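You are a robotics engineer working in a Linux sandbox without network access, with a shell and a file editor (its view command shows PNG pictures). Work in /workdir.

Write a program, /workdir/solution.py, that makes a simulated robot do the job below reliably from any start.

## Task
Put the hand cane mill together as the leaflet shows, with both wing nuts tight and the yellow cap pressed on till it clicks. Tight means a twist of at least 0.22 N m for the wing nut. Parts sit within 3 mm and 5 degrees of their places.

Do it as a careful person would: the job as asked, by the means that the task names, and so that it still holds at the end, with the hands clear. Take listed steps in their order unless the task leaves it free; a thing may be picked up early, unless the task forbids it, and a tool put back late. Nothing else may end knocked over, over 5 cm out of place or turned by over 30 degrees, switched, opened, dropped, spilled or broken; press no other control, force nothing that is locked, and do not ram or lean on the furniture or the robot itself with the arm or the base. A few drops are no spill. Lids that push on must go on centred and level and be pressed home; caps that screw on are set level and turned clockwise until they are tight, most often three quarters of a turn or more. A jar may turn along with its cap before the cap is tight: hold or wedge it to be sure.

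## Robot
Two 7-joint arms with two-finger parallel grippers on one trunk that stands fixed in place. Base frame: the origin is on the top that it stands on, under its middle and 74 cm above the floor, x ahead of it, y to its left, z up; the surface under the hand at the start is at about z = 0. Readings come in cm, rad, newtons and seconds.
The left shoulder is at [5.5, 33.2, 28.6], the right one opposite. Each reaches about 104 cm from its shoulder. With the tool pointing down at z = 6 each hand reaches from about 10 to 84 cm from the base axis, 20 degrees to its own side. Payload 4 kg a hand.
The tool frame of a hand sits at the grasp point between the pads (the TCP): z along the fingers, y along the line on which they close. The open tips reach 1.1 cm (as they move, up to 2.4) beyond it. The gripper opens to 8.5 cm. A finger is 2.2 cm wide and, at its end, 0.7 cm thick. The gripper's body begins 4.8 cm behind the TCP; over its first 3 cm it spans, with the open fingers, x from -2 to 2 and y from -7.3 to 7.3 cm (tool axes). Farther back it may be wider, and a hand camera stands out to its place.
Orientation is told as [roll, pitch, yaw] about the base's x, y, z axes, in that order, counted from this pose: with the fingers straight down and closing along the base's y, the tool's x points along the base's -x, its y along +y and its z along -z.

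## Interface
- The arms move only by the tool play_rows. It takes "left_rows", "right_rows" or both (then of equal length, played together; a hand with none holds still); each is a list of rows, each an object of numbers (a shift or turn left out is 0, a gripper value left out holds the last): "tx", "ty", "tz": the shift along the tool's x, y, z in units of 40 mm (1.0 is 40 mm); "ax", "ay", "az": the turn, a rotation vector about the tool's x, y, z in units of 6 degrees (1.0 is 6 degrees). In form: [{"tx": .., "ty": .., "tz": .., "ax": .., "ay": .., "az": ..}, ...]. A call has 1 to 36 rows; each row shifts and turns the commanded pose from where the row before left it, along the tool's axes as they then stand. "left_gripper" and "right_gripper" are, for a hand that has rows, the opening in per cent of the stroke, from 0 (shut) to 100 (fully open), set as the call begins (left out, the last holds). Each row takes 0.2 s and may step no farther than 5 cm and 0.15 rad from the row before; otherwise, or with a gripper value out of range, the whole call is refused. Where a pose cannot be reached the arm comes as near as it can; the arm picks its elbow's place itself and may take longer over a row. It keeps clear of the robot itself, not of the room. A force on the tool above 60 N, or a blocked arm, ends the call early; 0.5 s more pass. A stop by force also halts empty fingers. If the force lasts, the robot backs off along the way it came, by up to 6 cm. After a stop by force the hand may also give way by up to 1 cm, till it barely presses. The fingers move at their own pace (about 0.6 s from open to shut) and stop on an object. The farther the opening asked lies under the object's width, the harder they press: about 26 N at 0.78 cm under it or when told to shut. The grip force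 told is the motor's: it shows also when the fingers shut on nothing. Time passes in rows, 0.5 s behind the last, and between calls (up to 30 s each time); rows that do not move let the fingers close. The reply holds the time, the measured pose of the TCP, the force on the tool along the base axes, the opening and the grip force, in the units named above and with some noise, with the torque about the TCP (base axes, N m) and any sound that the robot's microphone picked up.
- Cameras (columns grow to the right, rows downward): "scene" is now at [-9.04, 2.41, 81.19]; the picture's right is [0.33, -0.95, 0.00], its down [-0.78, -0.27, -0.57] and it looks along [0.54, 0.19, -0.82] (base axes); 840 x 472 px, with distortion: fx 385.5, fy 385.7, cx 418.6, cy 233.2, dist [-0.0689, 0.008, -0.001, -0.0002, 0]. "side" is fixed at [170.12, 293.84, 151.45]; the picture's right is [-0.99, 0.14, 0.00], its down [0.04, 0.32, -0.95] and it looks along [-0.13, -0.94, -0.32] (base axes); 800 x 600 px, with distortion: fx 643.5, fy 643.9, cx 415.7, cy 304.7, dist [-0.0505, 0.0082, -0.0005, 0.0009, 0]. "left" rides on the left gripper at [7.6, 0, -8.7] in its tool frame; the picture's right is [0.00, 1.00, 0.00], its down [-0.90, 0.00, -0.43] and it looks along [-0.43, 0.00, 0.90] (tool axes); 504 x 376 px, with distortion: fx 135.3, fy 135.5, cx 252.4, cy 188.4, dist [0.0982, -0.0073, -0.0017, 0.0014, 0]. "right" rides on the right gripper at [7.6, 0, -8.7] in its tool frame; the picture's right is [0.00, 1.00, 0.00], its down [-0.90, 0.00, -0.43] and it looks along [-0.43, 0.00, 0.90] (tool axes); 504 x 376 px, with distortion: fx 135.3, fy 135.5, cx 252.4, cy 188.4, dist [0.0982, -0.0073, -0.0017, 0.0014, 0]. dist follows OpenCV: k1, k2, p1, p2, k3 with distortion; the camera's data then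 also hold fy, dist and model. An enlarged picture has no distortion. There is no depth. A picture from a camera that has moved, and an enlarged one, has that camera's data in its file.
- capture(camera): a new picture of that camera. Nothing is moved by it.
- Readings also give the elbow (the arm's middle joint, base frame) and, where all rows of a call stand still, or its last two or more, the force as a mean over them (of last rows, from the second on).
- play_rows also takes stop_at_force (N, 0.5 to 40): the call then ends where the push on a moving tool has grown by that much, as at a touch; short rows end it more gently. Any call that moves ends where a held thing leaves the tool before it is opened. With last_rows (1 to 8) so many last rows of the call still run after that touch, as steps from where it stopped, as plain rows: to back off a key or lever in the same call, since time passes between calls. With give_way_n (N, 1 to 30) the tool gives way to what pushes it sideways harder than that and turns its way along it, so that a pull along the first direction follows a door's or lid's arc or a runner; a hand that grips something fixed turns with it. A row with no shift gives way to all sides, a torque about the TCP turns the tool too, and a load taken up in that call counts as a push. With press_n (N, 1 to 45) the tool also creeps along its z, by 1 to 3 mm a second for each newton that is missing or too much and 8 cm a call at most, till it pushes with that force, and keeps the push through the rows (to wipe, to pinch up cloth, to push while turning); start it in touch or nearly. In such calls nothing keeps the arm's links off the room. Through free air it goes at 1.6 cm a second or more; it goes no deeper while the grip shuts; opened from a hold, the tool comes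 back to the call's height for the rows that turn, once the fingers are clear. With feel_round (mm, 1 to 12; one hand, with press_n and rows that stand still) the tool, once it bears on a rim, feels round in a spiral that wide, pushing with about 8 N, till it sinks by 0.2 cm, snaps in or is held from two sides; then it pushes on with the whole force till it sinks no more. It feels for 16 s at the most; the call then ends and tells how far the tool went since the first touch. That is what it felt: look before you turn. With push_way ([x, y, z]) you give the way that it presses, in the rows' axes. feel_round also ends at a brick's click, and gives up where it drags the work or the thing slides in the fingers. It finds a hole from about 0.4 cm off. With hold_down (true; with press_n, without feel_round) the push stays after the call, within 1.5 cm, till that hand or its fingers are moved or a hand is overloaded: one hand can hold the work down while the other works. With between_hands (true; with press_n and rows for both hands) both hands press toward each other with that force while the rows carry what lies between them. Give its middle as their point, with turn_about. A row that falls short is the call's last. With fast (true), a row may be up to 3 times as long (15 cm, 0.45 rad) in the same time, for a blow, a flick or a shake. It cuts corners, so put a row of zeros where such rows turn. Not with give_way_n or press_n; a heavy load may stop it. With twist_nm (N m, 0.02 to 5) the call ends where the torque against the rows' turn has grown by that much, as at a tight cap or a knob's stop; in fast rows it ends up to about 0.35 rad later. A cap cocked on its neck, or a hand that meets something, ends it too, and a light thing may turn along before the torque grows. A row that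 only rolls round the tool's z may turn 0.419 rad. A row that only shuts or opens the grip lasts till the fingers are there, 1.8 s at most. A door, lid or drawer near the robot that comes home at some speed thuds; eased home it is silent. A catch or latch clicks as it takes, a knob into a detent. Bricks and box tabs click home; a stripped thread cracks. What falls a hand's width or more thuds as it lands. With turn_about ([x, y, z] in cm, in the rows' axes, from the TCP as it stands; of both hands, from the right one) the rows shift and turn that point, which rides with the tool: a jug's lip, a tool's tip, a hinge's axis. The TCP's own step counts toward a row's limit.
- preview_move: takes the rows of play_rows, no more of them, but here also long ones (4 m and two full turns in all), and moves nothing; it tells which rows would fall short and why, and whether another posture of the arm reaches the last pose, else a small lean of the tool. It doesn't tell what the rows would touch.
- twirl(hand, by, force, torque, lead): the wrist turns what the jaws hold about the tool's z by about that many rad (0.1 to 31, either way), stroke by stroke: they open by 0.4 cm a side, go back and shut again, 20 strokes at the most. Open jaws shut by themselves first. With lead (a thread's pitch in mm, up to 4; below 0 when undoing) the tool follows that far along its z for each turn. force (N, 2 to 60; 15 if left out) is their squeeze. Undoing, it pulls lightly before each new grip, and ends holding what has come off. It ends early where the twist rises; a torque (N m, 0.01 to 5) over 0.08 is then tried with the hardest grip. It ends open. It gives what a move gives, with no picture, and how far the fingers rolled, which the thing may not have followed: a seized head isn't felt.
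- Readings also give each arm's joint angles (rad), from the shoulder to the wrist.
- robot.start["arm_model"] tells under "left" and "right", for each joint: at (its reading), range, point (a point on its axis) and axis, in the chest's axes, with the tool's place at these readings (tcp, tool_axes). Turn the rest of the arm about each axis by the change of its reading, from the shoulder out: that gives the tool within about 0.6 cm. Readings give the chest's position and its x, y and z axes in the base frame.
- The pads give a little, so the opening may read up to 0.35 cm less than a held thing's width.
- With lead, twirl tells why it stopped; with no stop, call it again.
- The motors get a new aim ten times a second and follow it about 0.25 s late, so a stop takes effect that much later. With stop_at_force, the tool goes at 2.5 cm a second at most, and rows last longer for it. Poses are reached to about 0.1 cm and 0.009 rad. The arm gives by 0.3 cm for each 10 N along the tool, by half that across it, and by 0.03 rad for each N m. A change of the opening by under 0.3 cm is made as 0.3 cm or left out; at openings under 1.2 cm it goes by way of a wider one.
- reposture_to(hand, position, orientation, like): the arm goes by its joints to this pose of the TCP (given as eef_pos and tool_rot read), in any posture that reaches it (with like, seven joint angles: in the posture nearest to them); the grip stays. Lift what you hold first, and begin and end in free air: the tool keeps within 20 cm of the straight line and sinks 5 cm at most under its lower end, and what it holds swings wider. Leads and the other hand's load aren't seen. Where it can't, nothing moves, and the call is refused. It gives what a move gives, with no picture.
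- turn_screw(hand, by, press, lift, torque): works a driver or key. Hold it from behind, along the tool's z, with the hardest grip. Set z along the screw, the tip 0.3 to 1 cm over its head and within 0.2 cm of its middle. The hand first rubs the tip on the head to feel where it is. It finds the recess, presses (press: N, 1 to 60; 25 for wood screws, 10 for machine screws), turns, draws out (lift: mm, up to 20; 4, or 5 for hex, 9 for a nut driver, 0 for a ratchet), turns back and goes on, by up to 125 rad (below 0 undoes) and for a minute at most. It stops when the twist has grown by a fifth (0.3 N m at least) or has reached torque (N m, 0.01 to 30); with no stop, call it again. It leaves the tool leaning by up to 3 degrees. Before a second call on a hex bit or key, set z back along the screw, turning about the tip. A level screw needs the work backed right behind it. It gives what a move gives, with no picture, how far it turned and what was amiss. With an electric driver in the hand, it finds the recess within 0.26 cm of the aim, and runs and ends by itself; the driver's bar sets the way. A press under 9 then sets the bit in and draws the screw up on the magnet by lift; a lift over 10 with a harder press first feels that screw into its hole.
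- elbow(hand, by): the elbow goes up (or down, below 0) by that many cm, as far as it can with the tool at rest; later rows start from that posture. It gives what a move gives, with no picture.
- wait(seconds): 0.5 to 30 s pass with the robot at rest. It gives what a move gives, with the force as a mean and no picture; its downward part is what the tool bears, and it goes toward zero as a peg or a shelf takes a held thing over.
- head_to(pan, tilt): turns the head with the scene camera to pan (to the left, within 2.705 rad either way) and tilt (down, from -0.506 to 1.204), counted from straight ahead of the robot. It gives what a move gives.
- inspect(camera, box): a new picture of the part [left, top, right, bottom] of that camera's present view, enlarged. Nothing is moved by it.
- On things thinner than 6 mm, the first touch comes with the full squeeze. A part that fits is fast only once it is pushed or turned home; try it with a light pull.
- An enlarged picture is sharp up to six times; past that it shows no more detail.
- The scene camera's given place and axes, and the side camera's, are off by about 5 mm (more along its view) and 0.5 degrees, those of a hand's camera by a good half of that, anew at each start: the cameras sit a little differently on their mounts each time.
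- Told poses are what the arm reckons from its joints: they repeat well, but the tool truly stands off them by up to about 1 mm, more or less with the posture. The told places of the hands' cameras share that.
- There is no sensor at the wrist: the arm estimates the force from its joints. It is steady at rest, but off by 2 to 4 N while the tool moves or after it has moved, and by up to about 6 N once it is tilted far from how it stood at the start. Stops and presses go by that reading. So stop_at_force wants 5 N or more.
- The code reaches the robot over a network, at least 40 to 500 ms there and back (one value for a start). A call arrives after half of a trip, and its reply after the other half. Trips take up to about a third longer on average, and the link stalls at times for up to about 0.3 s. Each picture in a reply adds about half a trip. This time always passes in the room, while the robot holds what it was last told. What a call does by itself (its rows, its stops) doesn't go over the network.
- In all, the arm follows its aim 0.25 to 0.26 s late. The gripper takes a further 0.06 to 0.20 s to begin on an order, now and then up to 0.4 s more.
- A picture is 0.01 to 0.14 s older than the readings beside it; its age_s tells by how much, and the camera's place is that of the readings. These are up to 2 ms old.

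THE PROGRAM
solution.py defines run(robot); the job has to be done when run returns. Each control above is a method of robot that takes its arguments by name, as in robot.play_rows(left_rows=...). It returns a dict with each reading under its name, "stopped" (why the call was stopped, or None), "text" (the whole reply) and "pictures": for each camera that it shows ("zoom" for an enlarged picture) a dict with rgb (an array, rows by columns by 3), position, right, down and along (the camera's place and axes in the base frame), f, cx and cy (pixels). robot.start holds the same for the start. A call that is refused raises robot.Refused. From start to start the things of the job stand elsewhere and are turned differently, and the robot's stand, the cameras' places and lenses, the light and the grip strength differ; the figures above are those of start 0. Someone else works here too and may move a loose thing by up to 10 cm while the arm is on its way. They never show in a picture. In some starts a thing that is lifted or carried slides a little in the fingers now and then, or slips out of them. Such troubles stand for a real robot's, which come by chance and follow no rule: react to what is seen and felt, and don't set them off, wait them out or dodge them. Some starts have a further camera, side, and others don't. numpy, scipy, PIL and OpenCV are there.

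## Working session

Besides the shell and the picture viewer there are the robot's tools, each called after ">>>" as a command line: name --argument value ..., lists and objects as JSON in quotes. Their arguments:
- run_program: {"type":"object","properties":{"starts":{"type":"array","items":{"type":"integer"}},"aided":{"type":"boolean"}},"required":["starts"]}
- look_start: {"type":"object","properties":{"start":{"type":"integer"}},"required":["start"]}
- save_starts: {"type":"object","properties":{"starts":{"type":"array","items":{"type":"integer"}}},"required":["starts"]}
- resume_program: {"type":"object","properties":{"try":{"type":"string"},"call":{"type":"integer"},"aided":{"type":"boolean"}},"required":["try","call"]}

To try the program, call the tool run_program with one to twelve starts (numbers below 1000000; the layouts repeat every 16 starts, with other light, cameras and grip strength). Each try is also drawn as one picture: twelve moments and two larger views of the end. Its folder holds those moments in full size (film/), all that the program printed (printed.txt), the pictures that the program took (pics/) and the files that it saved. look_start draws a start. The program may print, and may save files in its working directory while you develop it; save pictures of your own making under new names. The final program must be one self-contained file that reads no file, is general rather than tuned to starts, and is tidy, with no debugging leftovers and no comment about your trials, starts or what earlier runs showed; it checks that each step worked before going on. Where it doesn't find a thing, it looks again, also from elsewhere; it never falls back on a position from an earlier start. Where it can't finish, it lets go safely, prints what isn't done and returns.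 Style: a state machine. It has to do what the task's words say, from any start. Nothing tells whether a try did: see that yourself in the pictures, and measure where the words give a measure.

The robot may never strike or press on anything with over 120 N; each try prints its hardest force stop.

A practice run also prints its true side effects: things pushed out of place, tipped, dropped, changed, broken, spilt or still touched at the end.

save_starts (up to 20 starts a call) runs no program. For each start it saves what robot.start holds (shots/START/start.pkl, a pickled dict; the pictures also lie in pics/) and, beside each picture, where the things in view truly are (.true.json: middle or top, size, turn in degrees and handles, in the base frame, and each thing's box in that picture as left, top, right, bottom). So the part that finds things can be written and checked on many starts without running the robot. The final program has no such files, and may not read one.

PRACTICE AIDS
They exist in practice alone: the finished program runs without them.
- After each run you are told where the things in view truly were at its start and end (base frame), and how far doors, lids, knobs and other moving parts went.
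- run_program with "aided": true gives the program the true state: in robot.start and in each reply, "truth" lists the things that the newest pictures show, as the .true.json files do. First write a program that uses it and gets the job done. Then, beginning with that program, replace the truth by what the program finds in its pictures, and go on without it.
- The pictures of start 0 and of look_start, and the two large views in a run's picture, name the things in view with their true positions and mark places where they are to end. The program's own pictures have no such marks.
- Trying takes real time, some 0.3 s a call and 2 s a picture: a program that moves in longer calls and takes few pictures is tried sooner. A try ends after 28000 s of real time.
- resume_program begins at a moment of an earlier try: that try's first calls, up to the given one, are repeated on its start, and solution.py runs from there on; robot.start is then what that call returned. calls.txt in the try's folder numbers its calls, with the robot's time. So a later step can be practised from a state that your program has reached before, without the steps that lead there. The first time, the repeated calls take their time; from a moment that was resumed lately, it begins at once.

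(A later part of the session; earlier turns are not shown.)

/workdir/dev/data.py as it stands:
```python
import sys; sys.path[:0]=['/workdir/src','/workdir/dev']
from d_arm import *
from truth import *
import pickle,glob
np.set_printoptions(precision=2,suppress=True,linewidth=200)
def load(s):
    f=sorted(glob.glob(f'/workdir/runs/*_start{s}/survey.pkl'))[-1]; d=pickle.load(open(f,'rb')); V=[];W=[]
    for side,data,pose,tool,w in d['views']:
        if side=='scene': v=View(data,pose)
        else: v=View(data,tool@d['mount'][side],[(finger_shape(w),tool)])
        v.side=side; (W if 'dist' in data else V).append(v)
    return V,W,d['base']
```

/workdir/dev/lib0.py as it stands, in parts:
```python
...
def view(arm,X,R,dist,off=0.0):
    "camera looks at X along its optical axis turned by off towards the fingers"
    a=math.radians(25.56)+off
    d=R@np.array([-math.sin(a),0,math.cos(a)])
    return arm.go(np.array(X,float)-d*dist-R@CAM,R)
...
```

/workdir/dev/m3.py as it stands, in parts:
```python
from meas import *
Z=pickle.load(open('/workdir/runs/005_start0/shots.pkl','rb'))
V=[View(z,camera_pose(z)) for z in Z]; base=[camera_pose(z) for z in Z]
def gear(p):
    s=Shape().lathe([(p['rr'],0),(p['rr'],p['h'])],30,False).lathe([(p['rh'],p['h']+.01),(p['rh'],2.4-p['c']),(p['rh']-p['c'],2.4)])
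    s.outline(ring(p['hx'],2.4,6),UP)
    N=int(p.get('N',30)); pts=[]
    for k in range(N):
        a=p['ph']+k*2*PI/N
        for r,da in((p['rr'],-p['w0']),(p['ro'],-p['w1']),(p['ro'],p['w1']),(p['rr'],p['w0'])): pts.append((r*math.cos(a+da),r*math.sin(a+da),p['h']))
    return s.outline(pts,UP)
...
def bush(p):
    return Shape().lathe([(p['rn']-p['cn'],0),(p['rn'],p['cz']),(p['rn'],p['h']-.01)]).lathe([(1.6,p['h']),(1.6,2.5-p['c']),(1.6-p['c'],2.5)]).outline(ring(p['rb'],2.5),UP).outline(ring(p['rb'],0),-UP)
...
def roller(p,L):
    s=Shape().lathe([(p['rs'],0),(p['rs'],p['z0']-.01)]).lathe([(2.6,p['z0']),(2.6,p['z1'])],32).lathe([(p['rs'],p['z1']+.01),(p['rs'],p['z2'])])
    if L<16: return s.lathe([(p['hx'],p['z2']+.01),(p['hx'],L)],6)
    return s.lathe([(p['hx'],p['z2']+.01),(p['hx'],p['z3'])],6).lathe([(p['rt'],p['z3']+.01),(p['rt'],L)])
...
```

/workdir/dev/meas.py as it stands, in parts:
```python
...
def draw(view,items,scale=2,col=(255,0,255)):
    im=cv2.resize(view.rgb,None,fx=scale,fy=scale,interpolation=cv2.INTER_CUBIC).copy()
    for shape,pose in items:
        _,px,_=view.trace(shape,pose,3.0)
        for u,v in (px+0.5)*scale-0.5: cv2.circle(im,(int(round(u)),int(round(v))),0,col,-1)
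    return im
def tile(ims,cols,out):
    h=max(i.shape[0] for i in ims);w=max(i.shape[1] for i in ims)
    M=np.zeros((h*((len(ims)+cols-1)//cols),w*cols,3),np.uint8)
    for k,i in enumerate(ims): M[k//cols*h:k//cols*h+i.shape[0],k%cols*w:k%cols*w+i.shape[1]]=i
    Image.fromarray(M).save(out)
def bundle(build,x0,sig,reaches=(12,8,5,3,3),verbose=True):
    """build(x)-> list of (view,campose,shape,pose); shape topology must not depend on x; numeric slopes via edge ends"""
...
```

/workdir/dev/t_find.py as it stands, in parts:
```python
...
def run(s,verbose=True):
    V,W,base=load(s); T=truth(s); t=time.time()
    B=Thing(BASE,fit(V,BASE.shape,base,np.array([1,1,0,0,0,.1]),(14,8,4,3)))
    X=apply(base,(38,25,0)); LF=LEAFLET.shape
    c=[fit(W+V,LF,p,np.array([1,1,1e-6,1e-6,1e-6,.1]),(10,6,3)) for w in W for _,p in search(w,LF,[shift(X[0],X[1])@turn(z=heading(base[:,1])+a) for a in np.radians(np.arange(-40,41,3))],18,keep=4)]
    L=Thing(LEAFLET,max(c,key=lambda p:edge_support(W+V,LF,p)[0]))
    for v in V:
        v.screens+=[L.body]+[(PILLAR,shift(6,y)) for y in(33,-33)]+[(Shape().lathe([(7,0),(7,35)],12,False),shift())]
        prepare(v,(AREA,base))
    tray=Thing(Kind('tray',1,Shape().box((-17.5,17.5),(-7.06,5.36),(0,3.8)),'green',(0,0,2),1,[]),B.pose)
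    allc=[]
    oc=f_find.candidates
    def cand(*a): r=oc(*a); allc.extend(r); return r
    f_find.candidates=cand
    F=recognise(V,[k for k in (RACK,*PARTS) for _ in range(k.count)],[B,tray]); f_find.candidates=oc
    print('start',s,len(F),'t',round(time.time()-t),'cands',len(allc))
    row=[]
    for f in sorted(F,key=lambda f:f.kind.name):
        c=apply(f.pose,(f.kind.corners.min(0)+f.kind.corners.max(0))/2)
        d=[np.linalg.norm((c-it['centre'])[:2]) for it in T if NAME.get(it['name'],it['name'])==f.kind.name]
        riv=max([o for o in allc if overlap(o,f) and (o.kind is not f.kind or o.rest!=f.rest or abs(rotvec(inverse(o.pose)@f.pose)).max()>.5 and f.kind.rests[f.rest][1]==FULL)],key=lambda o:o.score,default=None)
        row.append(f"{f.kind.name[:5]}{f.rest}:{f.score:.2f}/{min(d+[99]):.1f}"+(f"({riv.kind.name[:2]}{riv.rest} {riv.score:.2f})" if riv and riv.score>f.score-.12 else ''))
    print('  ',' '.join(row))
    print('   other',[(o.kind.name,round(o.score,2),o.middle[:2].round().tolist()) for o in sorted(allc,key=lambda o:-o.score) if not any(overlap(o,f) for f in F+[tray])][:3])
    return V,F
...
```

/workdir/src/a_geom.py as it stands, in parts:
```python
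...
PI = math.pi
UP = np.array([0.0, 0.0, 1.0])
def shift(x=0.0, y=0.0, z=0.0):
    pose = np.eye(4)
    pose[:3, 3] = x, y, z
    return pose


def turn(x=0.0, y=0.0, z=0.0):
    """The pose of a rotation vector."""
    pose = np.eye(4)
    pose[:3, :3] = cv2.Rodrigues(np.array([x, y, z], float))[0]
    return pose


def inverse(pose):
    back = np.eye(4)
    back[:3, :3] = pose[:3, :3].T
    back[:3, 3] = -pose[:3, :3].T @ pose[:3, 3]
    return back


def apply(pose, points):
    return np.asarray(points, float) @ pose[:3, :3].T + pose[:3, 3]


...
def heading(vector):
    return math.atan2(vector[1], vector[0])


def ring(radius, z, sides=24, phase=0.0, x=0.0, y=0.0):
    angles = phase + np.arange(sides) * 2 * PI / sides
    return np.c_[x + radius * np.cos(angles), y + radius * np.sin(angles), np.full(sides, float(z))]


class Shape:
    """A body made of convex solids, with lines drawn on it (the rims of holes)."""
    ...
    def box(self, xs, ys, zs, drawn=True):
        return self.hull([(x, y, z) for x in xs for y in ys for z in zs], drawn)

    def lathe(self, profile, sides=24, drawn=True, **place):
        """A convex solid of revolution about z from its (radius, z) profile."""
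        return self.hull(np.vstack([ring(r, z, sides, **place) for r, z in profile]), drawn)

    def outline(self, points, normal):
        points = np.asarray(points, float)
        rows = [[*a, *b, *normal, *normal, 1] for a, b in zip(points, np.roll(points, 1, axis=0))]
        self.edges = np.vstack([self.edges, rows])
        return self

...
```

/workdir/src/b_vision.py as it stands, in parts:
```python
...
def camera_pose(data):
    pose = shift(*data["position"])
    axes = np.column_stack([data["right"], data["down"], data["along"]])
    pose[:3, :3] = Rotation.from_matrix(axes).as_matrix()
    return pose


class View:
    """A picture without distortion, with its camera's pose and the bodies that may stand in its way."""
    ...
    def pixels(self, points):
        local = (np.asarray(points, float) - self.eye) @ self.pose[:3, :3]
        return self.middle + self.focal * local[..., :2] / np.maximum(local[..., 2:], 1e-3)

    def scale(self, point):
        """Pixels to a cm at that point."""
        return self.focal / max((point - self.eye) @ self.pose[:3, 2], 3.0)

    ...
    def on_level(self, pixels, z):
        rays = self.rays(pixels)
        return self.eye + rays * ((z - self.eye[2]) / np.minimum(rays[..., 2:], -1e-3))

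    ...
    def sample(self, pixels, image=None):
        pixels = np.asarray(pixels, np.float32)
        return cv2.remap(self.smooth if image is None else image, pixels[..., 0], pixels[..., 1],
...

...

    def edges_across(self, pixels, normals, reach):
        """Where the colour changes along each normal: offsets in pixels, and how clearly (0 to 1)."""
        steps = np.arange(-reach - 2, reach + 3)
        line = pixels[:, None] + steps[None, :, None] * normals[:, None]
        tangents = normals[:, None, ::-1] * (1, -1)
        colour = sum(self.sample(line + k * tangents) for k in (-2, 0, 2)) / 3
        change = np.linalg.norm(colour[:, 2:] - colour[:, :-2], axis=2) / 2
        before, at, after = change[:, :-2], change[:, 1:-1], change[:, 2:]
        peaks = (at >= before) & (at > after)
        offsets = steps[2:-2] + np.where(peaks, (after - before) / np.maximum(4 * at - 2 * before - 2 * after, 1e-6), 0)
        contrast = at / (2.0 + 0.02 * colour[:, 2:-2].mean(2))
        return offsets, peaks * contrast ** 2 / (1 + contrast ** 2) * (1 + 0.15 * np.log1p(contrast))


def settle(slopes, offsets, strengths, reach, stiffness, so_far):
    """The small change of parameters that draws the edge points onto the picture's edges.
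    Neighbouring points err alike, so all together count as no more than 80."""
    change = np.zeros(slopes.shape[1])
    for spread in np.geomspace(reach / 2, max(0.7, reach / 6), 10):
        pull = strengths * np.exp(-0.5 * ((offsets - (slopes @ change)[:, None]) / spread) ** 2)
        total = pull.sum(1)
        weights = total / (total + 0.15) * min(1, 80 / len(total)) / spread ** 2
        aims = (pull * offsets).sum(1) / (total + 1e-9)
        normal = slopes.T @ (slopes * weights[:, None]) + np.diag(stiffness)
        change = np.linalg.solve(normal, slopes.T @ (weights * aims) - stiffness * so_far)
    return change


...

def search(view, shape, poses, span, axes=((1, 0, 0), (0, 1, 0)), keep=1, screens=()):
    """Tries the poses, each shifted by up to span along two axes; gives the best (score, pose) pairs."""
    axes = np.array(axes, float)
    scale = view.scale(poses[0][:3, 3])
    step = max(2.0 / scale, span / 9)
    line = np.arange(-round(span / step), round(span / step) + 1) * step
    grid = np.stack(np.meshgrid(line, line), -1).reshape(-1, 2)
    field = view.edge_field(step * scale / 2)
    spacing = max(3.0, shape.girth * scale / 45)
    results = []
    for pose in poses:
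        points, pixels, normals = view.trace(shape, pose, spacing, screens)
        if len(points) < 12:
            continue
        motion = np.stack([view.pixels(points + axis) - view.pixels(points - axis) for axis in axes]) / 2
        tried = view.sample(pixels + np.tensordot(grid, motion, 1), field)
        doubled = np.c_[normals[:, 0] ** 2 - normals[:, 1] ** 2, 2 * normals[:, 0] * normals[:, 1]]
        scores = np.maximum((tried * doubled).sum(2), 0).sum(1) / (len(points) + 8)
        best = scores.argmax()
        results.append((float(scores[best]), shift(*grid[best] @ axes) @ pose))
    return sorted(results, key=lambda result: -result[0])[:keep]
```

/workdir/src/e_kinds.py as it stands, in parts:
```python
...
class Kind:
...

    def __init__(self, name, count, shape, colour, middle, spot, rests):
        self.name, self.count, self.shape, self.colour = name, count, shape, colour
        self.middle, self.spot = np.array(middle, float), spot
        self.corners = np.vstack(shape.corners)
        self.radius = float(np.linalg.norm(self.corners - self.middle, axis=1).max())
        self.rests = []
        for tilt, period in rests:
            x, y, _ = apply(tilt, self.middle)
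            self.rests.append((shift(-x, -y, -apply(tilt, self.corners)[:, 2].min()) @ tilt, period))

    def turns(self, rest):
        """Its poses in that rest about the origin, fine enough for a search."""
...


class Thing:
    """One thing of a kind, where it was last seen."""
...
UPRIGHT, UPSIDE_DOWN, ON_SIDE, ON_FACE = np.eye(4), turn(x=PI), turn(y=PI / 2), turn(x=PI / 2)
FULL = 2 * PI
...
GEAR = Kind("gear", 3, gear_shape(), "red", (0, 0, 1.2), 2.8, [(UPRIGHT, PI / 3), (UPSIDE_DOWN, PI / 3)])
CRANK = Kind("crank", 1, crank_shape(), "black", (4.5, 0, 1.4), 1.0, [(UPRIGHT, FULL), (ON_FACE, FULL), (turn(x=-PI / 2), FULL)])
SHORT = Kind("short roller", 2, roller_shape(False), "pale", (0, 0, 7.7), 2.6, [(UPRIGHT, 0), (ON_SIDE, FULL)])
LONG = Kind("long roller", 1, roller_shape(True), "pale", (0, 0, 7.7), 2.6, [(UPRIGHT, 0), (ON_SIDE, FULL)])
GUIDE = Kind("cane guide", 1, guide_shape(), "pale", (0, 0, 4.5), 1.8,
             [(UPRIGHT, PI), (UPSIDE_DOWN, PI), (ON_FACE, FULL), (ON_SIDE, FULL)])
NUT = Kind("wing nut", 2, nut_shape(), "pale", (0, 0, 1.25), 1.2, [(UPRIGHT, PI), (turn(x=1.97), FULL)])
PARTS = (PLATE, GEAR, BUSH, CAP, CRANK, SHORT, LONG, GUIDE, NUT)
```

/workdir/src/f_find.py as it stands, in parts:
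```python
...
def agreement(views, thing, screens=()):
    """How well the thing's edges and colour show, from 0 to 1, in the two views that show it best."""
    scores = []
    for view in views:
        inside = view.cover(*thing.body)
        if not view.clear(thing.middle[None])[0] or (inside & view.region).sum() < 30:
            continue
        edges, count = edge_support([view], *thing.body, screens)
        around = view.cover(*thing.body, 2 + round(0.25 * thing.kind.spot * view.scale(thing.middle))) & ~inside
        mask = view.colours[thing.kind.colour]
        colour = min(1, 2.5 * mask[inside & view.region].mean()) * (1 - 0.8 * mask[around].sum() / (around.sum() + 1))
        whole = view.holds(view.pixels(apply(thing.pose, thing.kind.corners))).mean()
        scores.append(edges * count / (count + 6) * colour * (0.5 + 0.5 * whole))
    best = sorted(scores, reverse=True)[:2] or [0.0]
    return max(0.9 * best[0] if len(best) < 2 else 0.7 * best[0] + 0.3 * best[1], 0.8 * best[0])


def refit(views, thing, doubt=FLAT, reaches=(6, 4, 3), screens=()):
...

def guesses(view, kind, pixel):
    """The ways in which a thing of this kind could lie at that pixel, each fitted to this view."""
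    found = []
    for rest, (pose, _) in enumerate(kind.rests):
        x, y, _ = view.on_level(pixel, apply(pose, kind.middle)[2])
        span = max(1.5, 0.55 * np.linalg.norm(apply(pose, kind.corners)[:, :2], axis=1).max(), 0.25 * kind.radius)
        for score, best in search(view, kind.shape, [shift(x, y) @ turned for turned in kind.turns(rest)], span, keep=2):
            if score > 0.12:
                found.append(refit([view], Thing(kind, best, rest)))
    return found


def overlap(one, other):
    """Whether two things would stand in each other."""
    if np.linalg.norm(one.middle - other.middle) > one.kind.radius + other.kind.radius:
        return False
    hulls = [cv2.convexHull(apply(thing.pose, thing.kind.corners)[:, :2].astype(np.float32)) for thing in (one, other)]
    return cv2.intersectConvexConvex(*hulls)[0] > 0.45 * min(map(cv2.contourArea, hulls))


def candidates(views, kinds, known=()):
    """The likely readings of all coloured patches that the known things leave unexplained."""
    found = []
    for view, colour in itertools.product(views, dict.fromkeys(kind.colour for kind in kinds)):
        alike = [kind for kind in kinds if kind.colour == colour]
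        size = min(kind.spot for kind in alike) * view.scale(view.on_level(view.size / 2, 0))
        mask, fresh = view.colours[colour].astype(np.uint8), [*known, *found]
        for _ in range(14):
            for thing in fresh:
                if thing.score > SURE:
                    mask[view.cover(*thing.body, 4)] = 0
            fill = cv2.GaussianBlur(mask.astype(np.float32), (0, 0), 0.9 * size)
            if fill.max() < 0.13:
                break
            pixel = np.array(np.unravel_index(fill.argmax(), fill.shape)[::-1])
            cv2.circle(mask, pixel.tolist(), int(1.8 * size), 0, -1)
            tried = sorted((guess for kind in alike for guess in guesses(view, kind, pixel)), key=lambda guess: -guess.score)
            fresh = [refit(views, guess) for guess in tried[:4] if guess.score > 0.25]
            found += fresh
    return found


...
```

View /tmp/a.png

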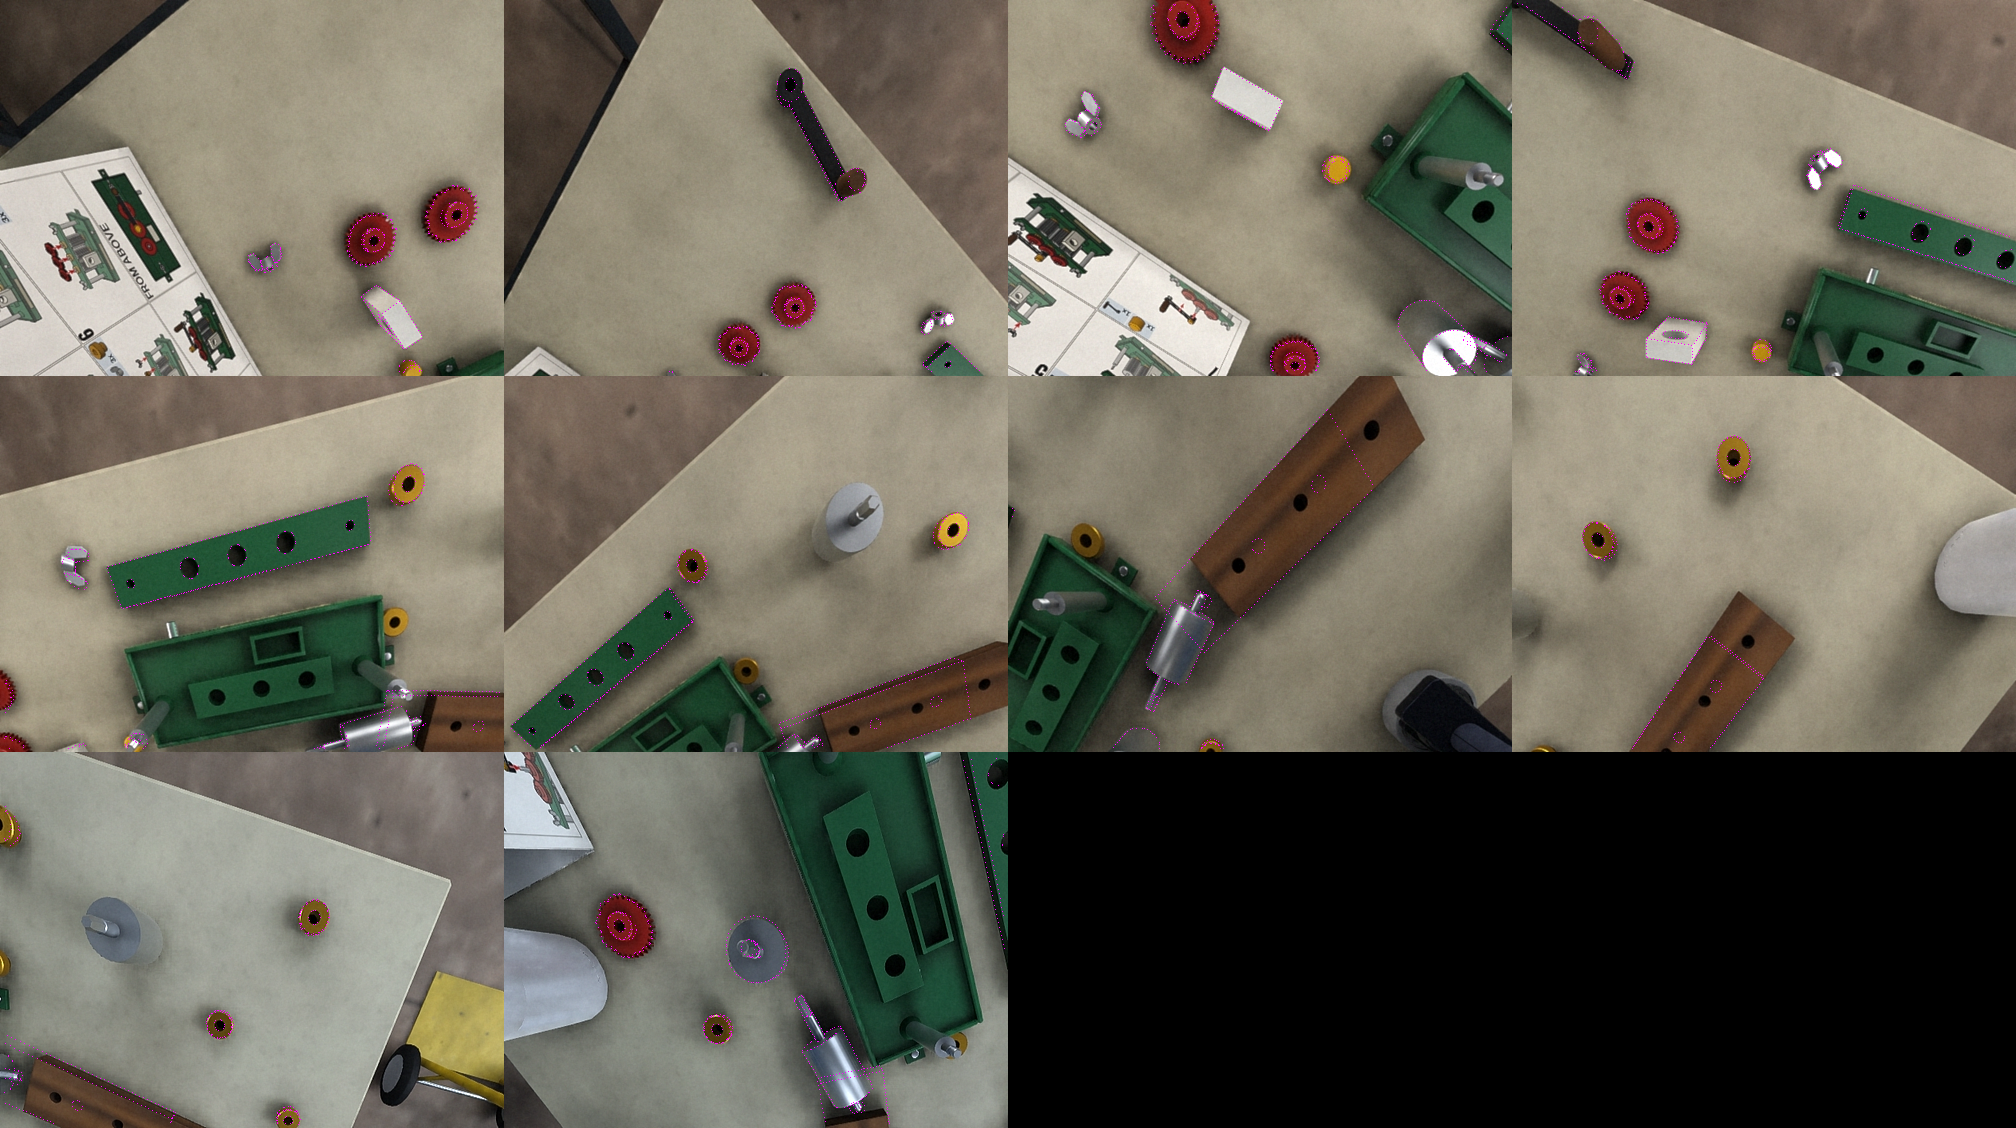

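```bash
cd /workdir && python3 - <<'E'
p='src/b_vision.py'; s=open(p).read()
a=s.index('    def edges_across'); b=s.index('def settle')
s=s[:a]+'''    def edges_across(self, pixels, normals, reach):
        """Where the colour changes along each normal: offsets in pixels, and how clearly (0 to 1).
        The slow changes of shadows and edges that run another way don't count."""
        steps = np.arange(-reach - 5, reach + 6)
        line = pixels[:, None] + steps[None, :, None] * normals[:, None]
        tangents = normals[:, None, ::-1] * (1, -1)
        left, middle, right = (self.sample(line + k * tangents) for k in (-2, 0, 2))
        colour = (left + middle + right) / 3
        change = np.linalg.norm(colour[:, 2:] - colour[:, :-2], axis=2) / 2
        before, at, after = change[:, 3:-5], change[:, 4:-4], change[:, 5:-3]
        peaks = (at >= before) & (at > after)
        offsets = steps[5:-5] + np.where(peaks, (after - before) / np.maximum(4 * at - 2 * before - 2 * after, 1e-6), 0)
        stray = 0.7 * np.minimum(change[:, :-8], change[:, 8:]) + 0.3 * np.linalg.norm(right - left, axis=2)[:, 5:-5]
        contrast = np.maximum(at - stray, 0) / (1.2 + 0.012 * colour[:, 5:-5].mean(2))
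        return offsets, peaks * contrast ** 2 / (1 + contrast ** 2) * (1 + 0.15 * np.log1p(contrast))


'''+s[b:]
open(p,'w').write(s)
p='src/f_find.py'; s=open(p).read()
s=s.replace("colour = min(1, 2.5 * mask[inside & view.region].mean())","colour = min(1, mask[inside & view.region].mean() / thing.kind.fill)")
a=s.index('def guesses'); b=s.index('def overlap')
s=s[:a]+'''def guesses(view, kind, pixel, mask):
    """The ways in which a thing of this kind could make the patch of the mask at that pixel."""
    found = []
    patch = np.argwhere(mask)[:, ::-1]
    for rest, (pose, _) in enumerate(kind.rests):
        level = apply(pose, kind.middle)[2]
        spread = np.linalg.norm(apply(pose, kind.corners)[:, :2], axis=1).max()
        middle, reach = pixel, spread * view.scale(view.on_level(pixel, level))
        for _ in range(4):
            near = patch[np.linalg.norm(patch - middle, axis=1) < reach]
            middle = near.mean(0) if len(near) else middle
        place = shift(*view.on_level(middle, level)[:2])
        span = max(1.5, 0.5 * spread, 0.25 * kind.radius)
        for score, best in search(view, kind.shape, [place @ turned for turned in kind.turns(rest)], span, keep=2):
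            if score > 0.12:
                found.append(refit([view], Thing(kind, best, rest)))
    return found


'''+s[b:]
s=s.replace('''            cv2.circle(mask, pixel.tolist(), int(1.8 * size), 0, -1)
            tried = sorted((guess for kind in alike for guess in guesses(view, kind, pixel)), key=lambda guess: -guess.score)
''','''            tried = sorted((guess for kind in alike for guess in guesses(view, kind, pixel, mask)), key=lambda guess: -guess.score)
            cv2.circle(mask, pixel.tolist(), int(1.8 * size), 0, -1)
''')
open(p,'w').write(s)
p='src/e_kinds.py'; s=open(p).read()
s=s.replace("colour, middle, spot, rests):","colour, middle, spot, rests, fill=0.85):").replace("self.middle, self.spot = np.array(middle, float), spot","self.middle, self.spot, self.fill = np.array(middle, float), spot, fill")
s=s.replace("(turn(x=-PI / 2), FULL)])","(turn(x=-PI / 2), FULL)], 0.55)").replace("[(UPRIGHT, 0), (ON_SIDE, FULL)])","[(UPRIGHT, 0), (ON_SIDE, FULL)], 0.3)").replace("(turn(x=1.97), FULL)])","(turn(x=1.97), FULL)], 0.45)").replace("(ON_FACE, FULL), (ON_SIDE, FULL)])","(ON_FACE, FULL), (ON_SIDE, FULL)], 0.5)")
open(p,'w').write(s)
E
sed -i 's/(-17.5,17.5)/(-14.9,14.9)/' dev/t_find.py
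(python3 dev/t_find.py 0 1 2 3 > /tmp/o1 2>&1 &  python3 dev/t_find.py 4 5 6 7 8 > /tmp/o2 2>&1; wait); cat /tmp/o1 /tmp/o2 | sed 's/np.float64//g; s/bush0:0.[789].\/0.[012] //g'
```

```text
start 0 19 t 35 cands 139
   bush0:0.66/0.0 bush2:0.59/0.1 cane 0:0.87/0.0 cap0:0.68/99.0 crank0:0.72/0.1 gear0:0.44/0.0 gear0:0.44/0.0 gear0:0.39/0.0 long 0:0.56/0.1(sh0 0.51) plate0:0.89/0.0 rack0:0.73/99.0 short0:0.61/0.0(lo0 0.52) short1:0.50/3.2(ca2 0.38) wing 1:0.61/0.0 wing 1:0.60/24.8
   other [('crank', (0.4), [48.0, 90.0]), ('crank', (0.4), [48.0, 90.0]), ('crank', (0.4), [48.0, 90.0])]
start 1 18 t 37 cands 168
   bush0:0.65/0.0 bush0:0.62/0.1 bush0:0.57/0.2 bush0:0.51/0.6(bu1 0.47) cane 0:0.73/0.1(ca1 0.70) cap0:0.62/99.0 crank0:0.82/0.1 gear0:0.44/0.1 gear0:0.39/0.1 long 0:0.42/37.4(sh0 0.46) plate0:0.72/0.1 rack0:0.63/99.0 short1:0.58/0.2 short0:0.51/22.6(lo0 0.51) wing 1:0.60/26.2 wing 1:0.48/0.1
   other [('cap', (0.31), [3.0, -46.0]), ('cap', (0.31), [3.0, -46.0]), ('gear', (0.3), [70.0, 17.0])]
start 2 18 t 49 cands 192
   bush0:0.67/0.1 cane 0:0.73/0.1(ca1 0.62) cap0:0.66/99.0 crank0:0.75/0.1 gear0:0.40/0.0 gear0:0.38/0.0 long 0:0.40/0.1(sh0 0.41) plate0:0.80/0.1 rack0:0.76/99.0 short0:0.50/0.0(lo0 0.43) short0:0.45/0.1(lo0 0.38) wing 1:0.65/17.4 wing 1:0.60/0.1
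   other [('long roller', (0.37), [52.0, -22.0]), ('gear', (0.35), [33.0, 47.0]), ('gear', (0.34), [33.0, 47.0])]
start 3 17 t 34 cands 174
   cane 0:0.78/0.1(ca1 0.72) cap0:0.66/99.0(ca1 0.60) crank0:0.65/0.1 gear0:0.38/0.0 long 0:0.49/0.1(sh0 0.50) plate0:0.93/0.0 rack0:0.73/99.0 short0:0.57/0.1(lo0 0.48) short0:0.54/0.1(lo0 0.46) wing 1:0.64/0.1 wing 1:0.60/30.9
   other [('crank', (0.48), [38.0, 90.0]), ('crank', (0.48), [38.0, 90.0]), ('crank', (0.48), [38.0, 90.0])]
start 4 19 t 32 cands 142
   cane 0:0.78/0.1 cap0:0.67/99.0 crank0:0.70/0.1 gear0:0.44/0.0 gear0:0.38/0.0(ge1 0.30) gear0:0.37/0.1 long 0:0.56/15.8(sh0 0.63) plate0:0.82/0.1 rack0:0.70/99.0 short0:0.64/15.8(lo0 0.60) short1:0.63/0.1 wing 1:0.64/20.7 wing 1:0.57/0.1
   other [('crank', (0.46), [48.0, 90.0]), ('crank', (0.46), [48.0, 90.0]), ('crank', (0.46), [48.0, 90.0])]
start 5 19 t 28 cands 126
   cane 0:0.86/0.1(ca1 0.76) cap0:0.69/99.0(ca1 0.63) crank0:0.77/0.0 gear0:0.52/0.1 gear0:0.51/0.0 gear0:0.44/0.0 long 0:0.44/0.0(sh0 0.51) plate0:0.77/0.1 rack0:0.78/99.0 short1:0.58/0.2 short0:0.57/0.1(lo0 0.48) wing 1:0.70/23.7 wing 1:0.54/0.2
   other [('crank', (0.43), [47.0, -46.0]), ('crank', (0.41), [48.0, 90.0]), ('crank', (0.39), [50.0, 90.0])]
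start 6 19 t 40 cands 113
   cane 0:0.76/0.1(ca1 0.71) cap0:0.70/99.0(ca1 0.65) crank0:0.76/0.1 gear0:0.48/0.1 gear0:0.47/0.1 gear0:0.45/0.1 long 0:0.43/31.9(sh0 0.49) plate0:0.88/0.1 rack0:0.68/99.0 short0:0.61/0.2(lo0 0.49) short0:0.50/32.0(lo0 0.46) wing 1:0.65/23.5 wing 1:0.65/0.1
   other [('crank', (0.35), [-4.0, 90.0]), ('crank', (0.35), [-4.0, 90.0]), ('crank', (0.35), [-4.0, 90.0])]
start 7 19 t 33 cands 163
   cane 0:0.82/0.0 cap0:0.72/99.0(ca1 0.65) crank0:0.73/0.2 gear0:0.49/0.1 gear0:0.46/0.1 gear0:0.43/0.0 long 0:0.50/0.1(sh0 0.46) plate0:0.93/0.1 rack0:0.74/99.0 short0:0.57/0.0(lo0 0.49) short0:0.51/0.1(lo0 0.44) wing 1:0.66/0.1 wing 1:0.56/9.5
   other [('crank', (0.48), [38.0, 90.0]), ('crank', (0.48), [38.0, 90.0]), ('crank', (0.48), [38.0, 90.0])]
start 8 18 t 34 cands 89
   bush0:0.68/0.1 cane 0:0.86/0.1(ca1 0.85) cap0:0.63/99.0(ca1 0.62) crank0:0.58/0.2 gear0:0.43/0.1 gear0:0.42/0.1 gear0:0.42/0.1 plate0:0.92/0.1 rack0:0.68/99.0 short1:0.60/0.2 short0:0.57/13.2(lo0 0.56) wing 1:0.57/39.3 wing 1:0.51/0.1
   other [('short roller', (0.51), [51.0, -8.0]), ('crank', (0.42), [46.0, -47.0]), ('crank', (0.42), [46.0, -47.0])]
```

```bash
cd /workdir && python3 - <<'E'
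p='src/b_vision.py'; s=open(p).read()
s=s.replace("0.7 * np.minimum(change[:, :-8], change[:, 8:]) + 0.3 * np.linalg.norm","0.4 * np.minimum(change[:, :-8], change[:, 8:]) + 0.12 * np.linalg.norm")
s=s.replace('''gives the best (score, pose) pairs."""''','''gives the best (score, pose) pairs
    that are turned or placed clearly unlike each other."""''')
s=s.replace('''    return sorted(results, key=lambda result: -result[0])[:keep]''','''    kept = []
    for score, pose in sorted(results, key=lambda result: -result[0]):
        if len(kept) < keep and all(np.abs(pose - other)[:3, :3].max() > 0.3 or np.abs(pose - other).max() > 0.2 * span + 0.1
                                    and np.allclose(pose[:3, :3], other[:3, :3]) for _, other in kept):
            kept.append((score, pose))
    return kept''')
s=s.replace('''all(np.abs(pose - other)[:3, :3].max() > 0.3 or np.abs(pose - other).max() > 0.2 * span + 0.1
                                    and np.allclose(pose[:3, :3], other[:3, :3]) for _, other in kept):''','''all(np.abs(pose - other)[:3, :3].max() >= apart for _, other in kept):''')
s=s.replace("keep=1, screens=()):","keep=1, apart=0.0, screens=()):").replace("that are turned or placed clearly unlike each other.","that are turned by about so many rad apart.")
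open(p,'w').write(s)
p='src/f_find.py'; s=open(p).read()
s=s.replace("span, keep=2):","span, keep=2, apart=0.3):")
open(p,'w').write(s)
E
(python3 dev/t_find.py 0 1 2 3 > /tmp/o1 2>&1 &  python3 dev/t_find.py 4 5 6 7 8 > /tmp/o2 2>&1; wait); cat /tmp/o1 /tmp/o2 | sed 's/np.float64//g; s/bush0:0.[6789].\/0.[012] //g; s/plate0:0.[789].\/0.[01] //;s/rack0:0.[678].\/99.0 //'
```

```text
start 0 19 t 35 cands 164
   bush2:0.71/0.1 cane 0:0.90/0.0 cap0:0.71/99.0 crank0:0.77/0.1 gear0:0.66/0.0 gear0:0.63/0.0 gear0:0.62/0.1 long 0:0.63/0.1(sh0 0.59) short0:0.69/0.0(lo0 0.64) short1:0.60/3.2(lo1 0.62) wing 1:0.72/24.8 wing 1:0.67/0.0
   other [('crank', (0.42), [48.0, 90.0]), ('crank', (0.42), [48.0, 90.0]), ('crank', (0.42), [48.0, 90.0])]
start 1 19 t 26 cands 135
   bush0:0.61/0.2(bu1 0.53) bush1:0.57/0.2(bu0 0.51) cane 0:0.78/0.1(ca1 0.73) cap0:0.68/99.0(ca2 0.56) crank0:0.85/0.1 gear0:0.57/0.1 gear0:0.54/0.1 gear0:0.43/0.1 long 0:0.61/0.2(sh0 0.57) short1:0.53/3.1(lo1 0.56) short0:0.53/0.1(lo0 0.49) wing 1:0.67/26.2 wing 1:0.56/0.1
   other [('wing nut', (0.37), [65.0, 24.0]), ('cane guide', (0.34), [53.0, 37.0]), ('wing nut', (0.34), [51.0, 11.0])]
start 2 19 t 41 cands 179
   cane 0:0.76/0.1(ca1 0.65) cap0:0.69/99.0(ca2 0.59) crank0:0.79/0.1 gear0:0.56/0.0 gear0:0.56/0.0 gear0:0.48/0.0 long 0:0.48/0.1(sh0 0.49) short0:0.57/0.0(lo0 0.51) short0:0.54/0.1(lo0 0.46) wing 1:0.73/17.4 wing 1:0.69/0.1
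   other [('crank', (0.38), [47.0, -45.0]), ('crank', (0.38), [46.0, -46.0]), ('crank', (0.37), [20.0, 91.0])]
start 3 19 t 27 cands 165
   cane 0:0.83/0.1(ca1 0.77) cap0:0.69/99.0(ca1 0.61) crank0:0.69/0.1 gear0:0.56/0.0 gear0:0.53/0.0 gear0:0.50/0.1 long 0:0.59/0.1(sh0 0.58) short0:0.64/0.0(lo0 0.57) short0:0.63/0.1(lo0 0.54) wing 1:0.73/0.1 wing 1:0.70/30.9
   other [('crank', (0.51), [38.0, 90.0]), ('crank', (0.41), [26.0, 90.0]), ('crank', (0.41), [26.0, 90.0])]
start 4 19 t 31 cands 144
   cane 1:0.82/0.1(ca0 0.80) cap0:0.71/99.0(ca1 0.61) crank0:0.73/0.1 gear0:0.62/0.0 gear0:0.60/0.0 gear0:0.54/0.1 long 0:0.61/15.8(sh0 0.69) short1:0.72/0.1 short0:0.71/15.8(lo0 0.66) wing 1:0.73/20.7 wing 1:0.68/0.1
   other [('crank', (0.5), [48.0, 90.0]), ('crank', (0.5), [49.0, 90.0]), ('crank', (0.49), [49.0, 90.0])]
start 5 19 t 32 cands 160
   cane 0:0.88/0.1(ca1 0.80) cap0:0.70/99.0(ca2 0.69) crank0:0.82/0.0 gear0:0.69/0.1 gear0:0.64/0.1(ge1 0.53) gear0:0.58/0.0 long 1:0.55/43.6 short0:0.65/0.1(lo0 0.57) short0:0.58/34.1(lo0 0.51) wing 1:0.77/23.7 wing 1:0.65/0.2
   other [('crank', (0.48), [47.0, -46.0]), ('crank', (0.43), [45.0, 90.0]), ('crank', (0.43), [50.0, 90.0])]
start 6 19 t 32 cands 95
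   cane 0:0.80/0.1(ca1 0.75) cap0:0.72/99.0(ca1 0.66) crank0:0.82/0.1 gear0:0.68/0.1 gear0:0.66/0.1 gear0:0.63/0.1(ge1 0.51) long 0:0.55/0.1(sh0 0.57) short0:0.67/0.2(lo0 0.56) short0:0.58/0.1(lo0 0.50) wing 1:0.73/0.1 wing 1:0.72/23.5
   other [('crank', (0.39), [-4.0, 90.0]), ('crank', (0.39), [-4.0, 90.0]), ('crank', (0.38), [-4.0, 90.0])]
start 7 19 t 26 cands 130
   cane 0:0.83/0.0(ca1 0.72) cap0:0.73/99.0(ca1 0.65) crank0:0.75/0.2 gear0:0.65/0.1 gear0:0.63/0.1 gear0:0.62/0.1 long 0:0.59/0.1(sh0 0.55) short0:0.65/0.0(lo0 0.56) short0:0.54/0.1(lo0 0.50) wing 1:0.71/0.1 wing 1:0.66/9.5
   other [('crank', (0.5), [38.0, 90.0]), ('crank', (0.5), [38.0, 90.0]), ('crank', (0.47), [36.0, -46.0])]
start 8 19 t 33 cands 86
   cane 0:0.87/0.1(ca1 0.87) cap0:0.65/99.0(ca1 0.64) crank0:0.61/0.2 gear0:0.61/0.1 gear0:0.61/0.1 gear0:0.58/0.1 long 1:0.42/75.9(cr1 0.50) short1:0.66/0.2 short0:0.62/13.2(lo0 0.61) wing 1:0.72/39.3 wing 1:0.58/0.1
   other [('short roller', (0.58), [51.0, -8.0]), ('crank', (0.37), [46.0, -47.0]), ('crank', (0.36), [46.0, -47.0])]
```

```bash
cd /workdir && cat > dev/m5.py <<'E'
from meas import *
import d_arm
M=pickle.load(open('/workdir/runs/009_start0/survey.pkl','rb'))['mount']
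Z=pickle.load(open('/workdir/runs/005_start0/shots.pkl','rb'))+[z for z in pickle.load(open('/workdir/runs/007_start0/shots.pkl','rb')) if z['tag']!='hand']
base=[camera_pose(z)@inverse(d_arm.MOUNT)@M[z['side']] for z in Z]; V=[View(z,b) for z,b in zip(Z,base)]
src=open('/workdir/dev/m3.py').read(); exec(src[src.index('def gear'):src.index('def go')])
def go(fn,x0,pose,idx,reach=(14,8,5,3,3)):
    x0=dict(x0,dz=0); names=list(x0)
    def build(x):
        p=dict(zip(names,x)); s=fn(p); return [(V[i],shift(z=p['dz'])@base[i],s,pose(p)) for i in idx]
    x=np.array([x0[n] for n in names],float)
    x,e=bundle(build,x,[.05 if n in('ph','w0','w1','dz') else .3 for n in names],reach)
    print(fn.__name__,' '.join(f'{n}={a:.2f}' for n,a in zip(names,x)))
    out=[]
    for v,cp,s,P in build(x): v.pose=cp; out.append(draw(v,[(s,P)],1))
    return out
ims=[]
ims+=go(gear,dict(X=35.5,Y=59.5,a=math.radians(158),rr=2.57,ro=2.95,h=1.2,rh=1.25,c=.1,hx=.6,ph=0.105,w0=.068,w1=.031),lambda p:shift(p['X'],p['Y'])@turn(z=p['a']),[0,1])
ims+=go(nut,dict(X=41.2,Y=44,Z=.7,a=math.radians(-136),b=math.radians(113),r0=.9,r1=.75,h=1.25,t=.2,x0=.85,z0=.3,x1=1.69,z1=.6,z2=1.9,x3=1.85,x4=1.12,x5=.74,z5=1.4,rb=.43),lambda p:shift(p['X'],p['Y'],p['Z'])@turn(z=p['a'])@turn(x=p['b'])@shift(z=-1.25),[2,3,4])
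ims+=go(crank,dict(X=53.2,Y=69.4,a=math.radians(132),rh=1.3,h=1.8,xe=12.1,w=.83,z0=.95,z1=1.7,L=11,g0=.8,g1=1.15,gz1=3.4,g2=1.15,gz2=7.0,g3=.8,hx=.6,ph=0),lambda p:shift(p['X'],p['Y'])@turn(z=p['a'])@shift(x=-5.4),[7,8,9])
def guide(p):
    s=Shape().box((-p['hx'],p['hx']),(-p['hy'],p['hy']),(0,p['H']))
    for side in(-1,1): s.outline(apply(shift(0,side*p['hy'],p['z'])@turn(x=PI/2),ring(p['r'],0)),(0,side,0))
    return s
ims+=go(guide,dict(X=50.1,Y=60,a=math.radians(171),hx=2.5,hy=1.1,H=9,z=6.2,r=1.4),lambda p:shift(p['X'],p['Y'])@turn(z=p['a']),[5,6,10],(30,20,14,8,5,3))
def bush2(p): return bush(dict(p,cz=p['cq']))
ims+=go(bush2,dict(X=56,Y=-8.6,Z=1.3,a=math.radians(45),b=math.radians(64),rn=1.0,cn=.1,cq=.1,h=1.3,c=.1,rb=.62),lambda p:shift(p['X'],p['Y'],p['Z'])@turn(z=p['a'])@turn(y=p['b'])@shift(z=-1.25),[13,14],(40,30,20,14,8,5,3,3))
ims+=go(lambda p:roller(p,15.4),dict(X=43.8,Y=-14.6,a=math.radians(-8),c=0.0,rs=.6,z0=2.2,z1=10.2,z2=13.2,hx=.58),lambda p:shift(p['X'],p['Y'],2.6)@turn(z=p['a'])@turn(y=PI/2)@turn(z=p['c'])@shift(z=-7.7),[11,12])
ims+=go(lambda p:roller(p,18.8),dict(X=20.5,Y=19.5,c=math.radians(99),rs=.6,z0=2.2,z1=10.2,z2=13.2,hx=.58,z3=17.4,rt=.4),lambda p:shift(p['X'],p['Y'],0)@turn(z=p['c']),[15],(10,8,5,3))
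import t_find
_,F=t_find.run(0); F={f.kind.name:f.pose for f in F}
def rack(p):
    s=Shape().box((-p['hx'],p['hx']),(-p['hy'],p['hy']),(0,p['H']))
    for x in(-1,0,1): s.outline(ring(p['r'],p['H'],x=x*p['sp']),UP)
    return s
P=F['rack']; ims+=go(rack,dict(X=P[0,3],Y=P[1,3],a=heading(P[:,0]),hx=12,hy=4,H=2.5,r=.7,sp=8),lambda p:shift(p['X'],p['Y'])@turn(z=p['a']),[16,17])
def cap(p): return Shape().lathe([(p['r'],0),(p['r'],p['z']),(p['r2'],p['H'])])
P=F['cap']; ims+=go(cap,dict(X=P[0,3],Y=P[1,3],r=1.2,z=1.9,r2=.9,H=2.2),lambda p:shift(p['X'],p['Y']),[18,19],(25,14,8,5,3))
tile([cv2.resize(i,None,fx=.8,fy=.8,interpolation=cv2.INTER_AREA) for i in ims],5,'/tmp/a.png')
E
cd dev && python3 m5.py | grep -v '^  '
```

```text
support 0.721 rms 0.453 [0.72, 0.72]
gear X=35.60 Y=59.49 a=2.76 rr=2.53 ro=2.91 h=1.20 rh=1.30 c=0.10 hx=0.58 ph=0.11 w0=0.04 w1=0.08 dz=0.04
support 0.721 rms 0.752 [0.67, 0.7, 0.81]
nut X=41.33 Y=44.05 Z=0.70 a=-2.37 b=1.98 r0=0.88 r1=0.76 h=1.21 t=0.21 x0=0.84 z0=0.28 x1=1.68 z1=0.52 z2=1.88 x3=1.76 x4=1.15 x5=0.74 z5=1.41 rb=0.43 dz=0.00
support 0.797 rms 0.507 [0.92, 0.85, 0.64]
crank X=53.43 Y=69.41 a=2.30 rh=1.30 h=2.18 xe=12.20 w=0.86 z0=1.37 z1=2.03 L=11.02 g0=0.77 g1=1.15 gz1=3.44 g2=1.15 gz2=6.96 g3=0.80 hx=0.60 ph=-0.02 dz=0.08
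support 0.866 rms 0.531 [0.83, 0.95, 0.81]
guide X=50.17 Y=60.07 a=2.98 hx=2.48 hy=1.10 H=8.89 z=6.35 r=1.49 dz=-0.09
support 0.799 rms 0.535 [0.85, 0.74]
bush2 X=56.00 Y=-8.66 Z=1.44 a=0.96 b=1.12 rn=0.89 cn=0.19 cq=0.01 h=1.30 c=0.10 rb=0.64 dz=-0.00
support 0.827 rms 0.614 [0.88, 0.77]
<lambda> X=43.64 Y=-14.64 a=-0.14 c=0.29 rs=0.45 z0=2.18 z1=10.17 z2=13.19 hx=0.60 dz=0.15
support 0.924 rms 0.562 [0.92]
<lambda> X=20.67 Y=20.00 c=2.24 rs=0.60 z0=1.82 z1=9.91 z2=12.99 hx=0.60 z3=17.90 rt=0.42 dz=0.37
start 0 19 t 33 cands 164
support 0.927 rms 0.291 [0.89, 0.97]
rack X=31.02 Y=-3.53 a=1.49 hx=11.97 hy=3.96 H=2.68 r=0.73 sp=8.48 dz=-0.07
support 0.931 rms 0.436 [0.93, 0.94]
cap X=26.91 Y=30.67 r=1.25 z=1.79 r2=0.95 H=2.11 dz=-0.08
```

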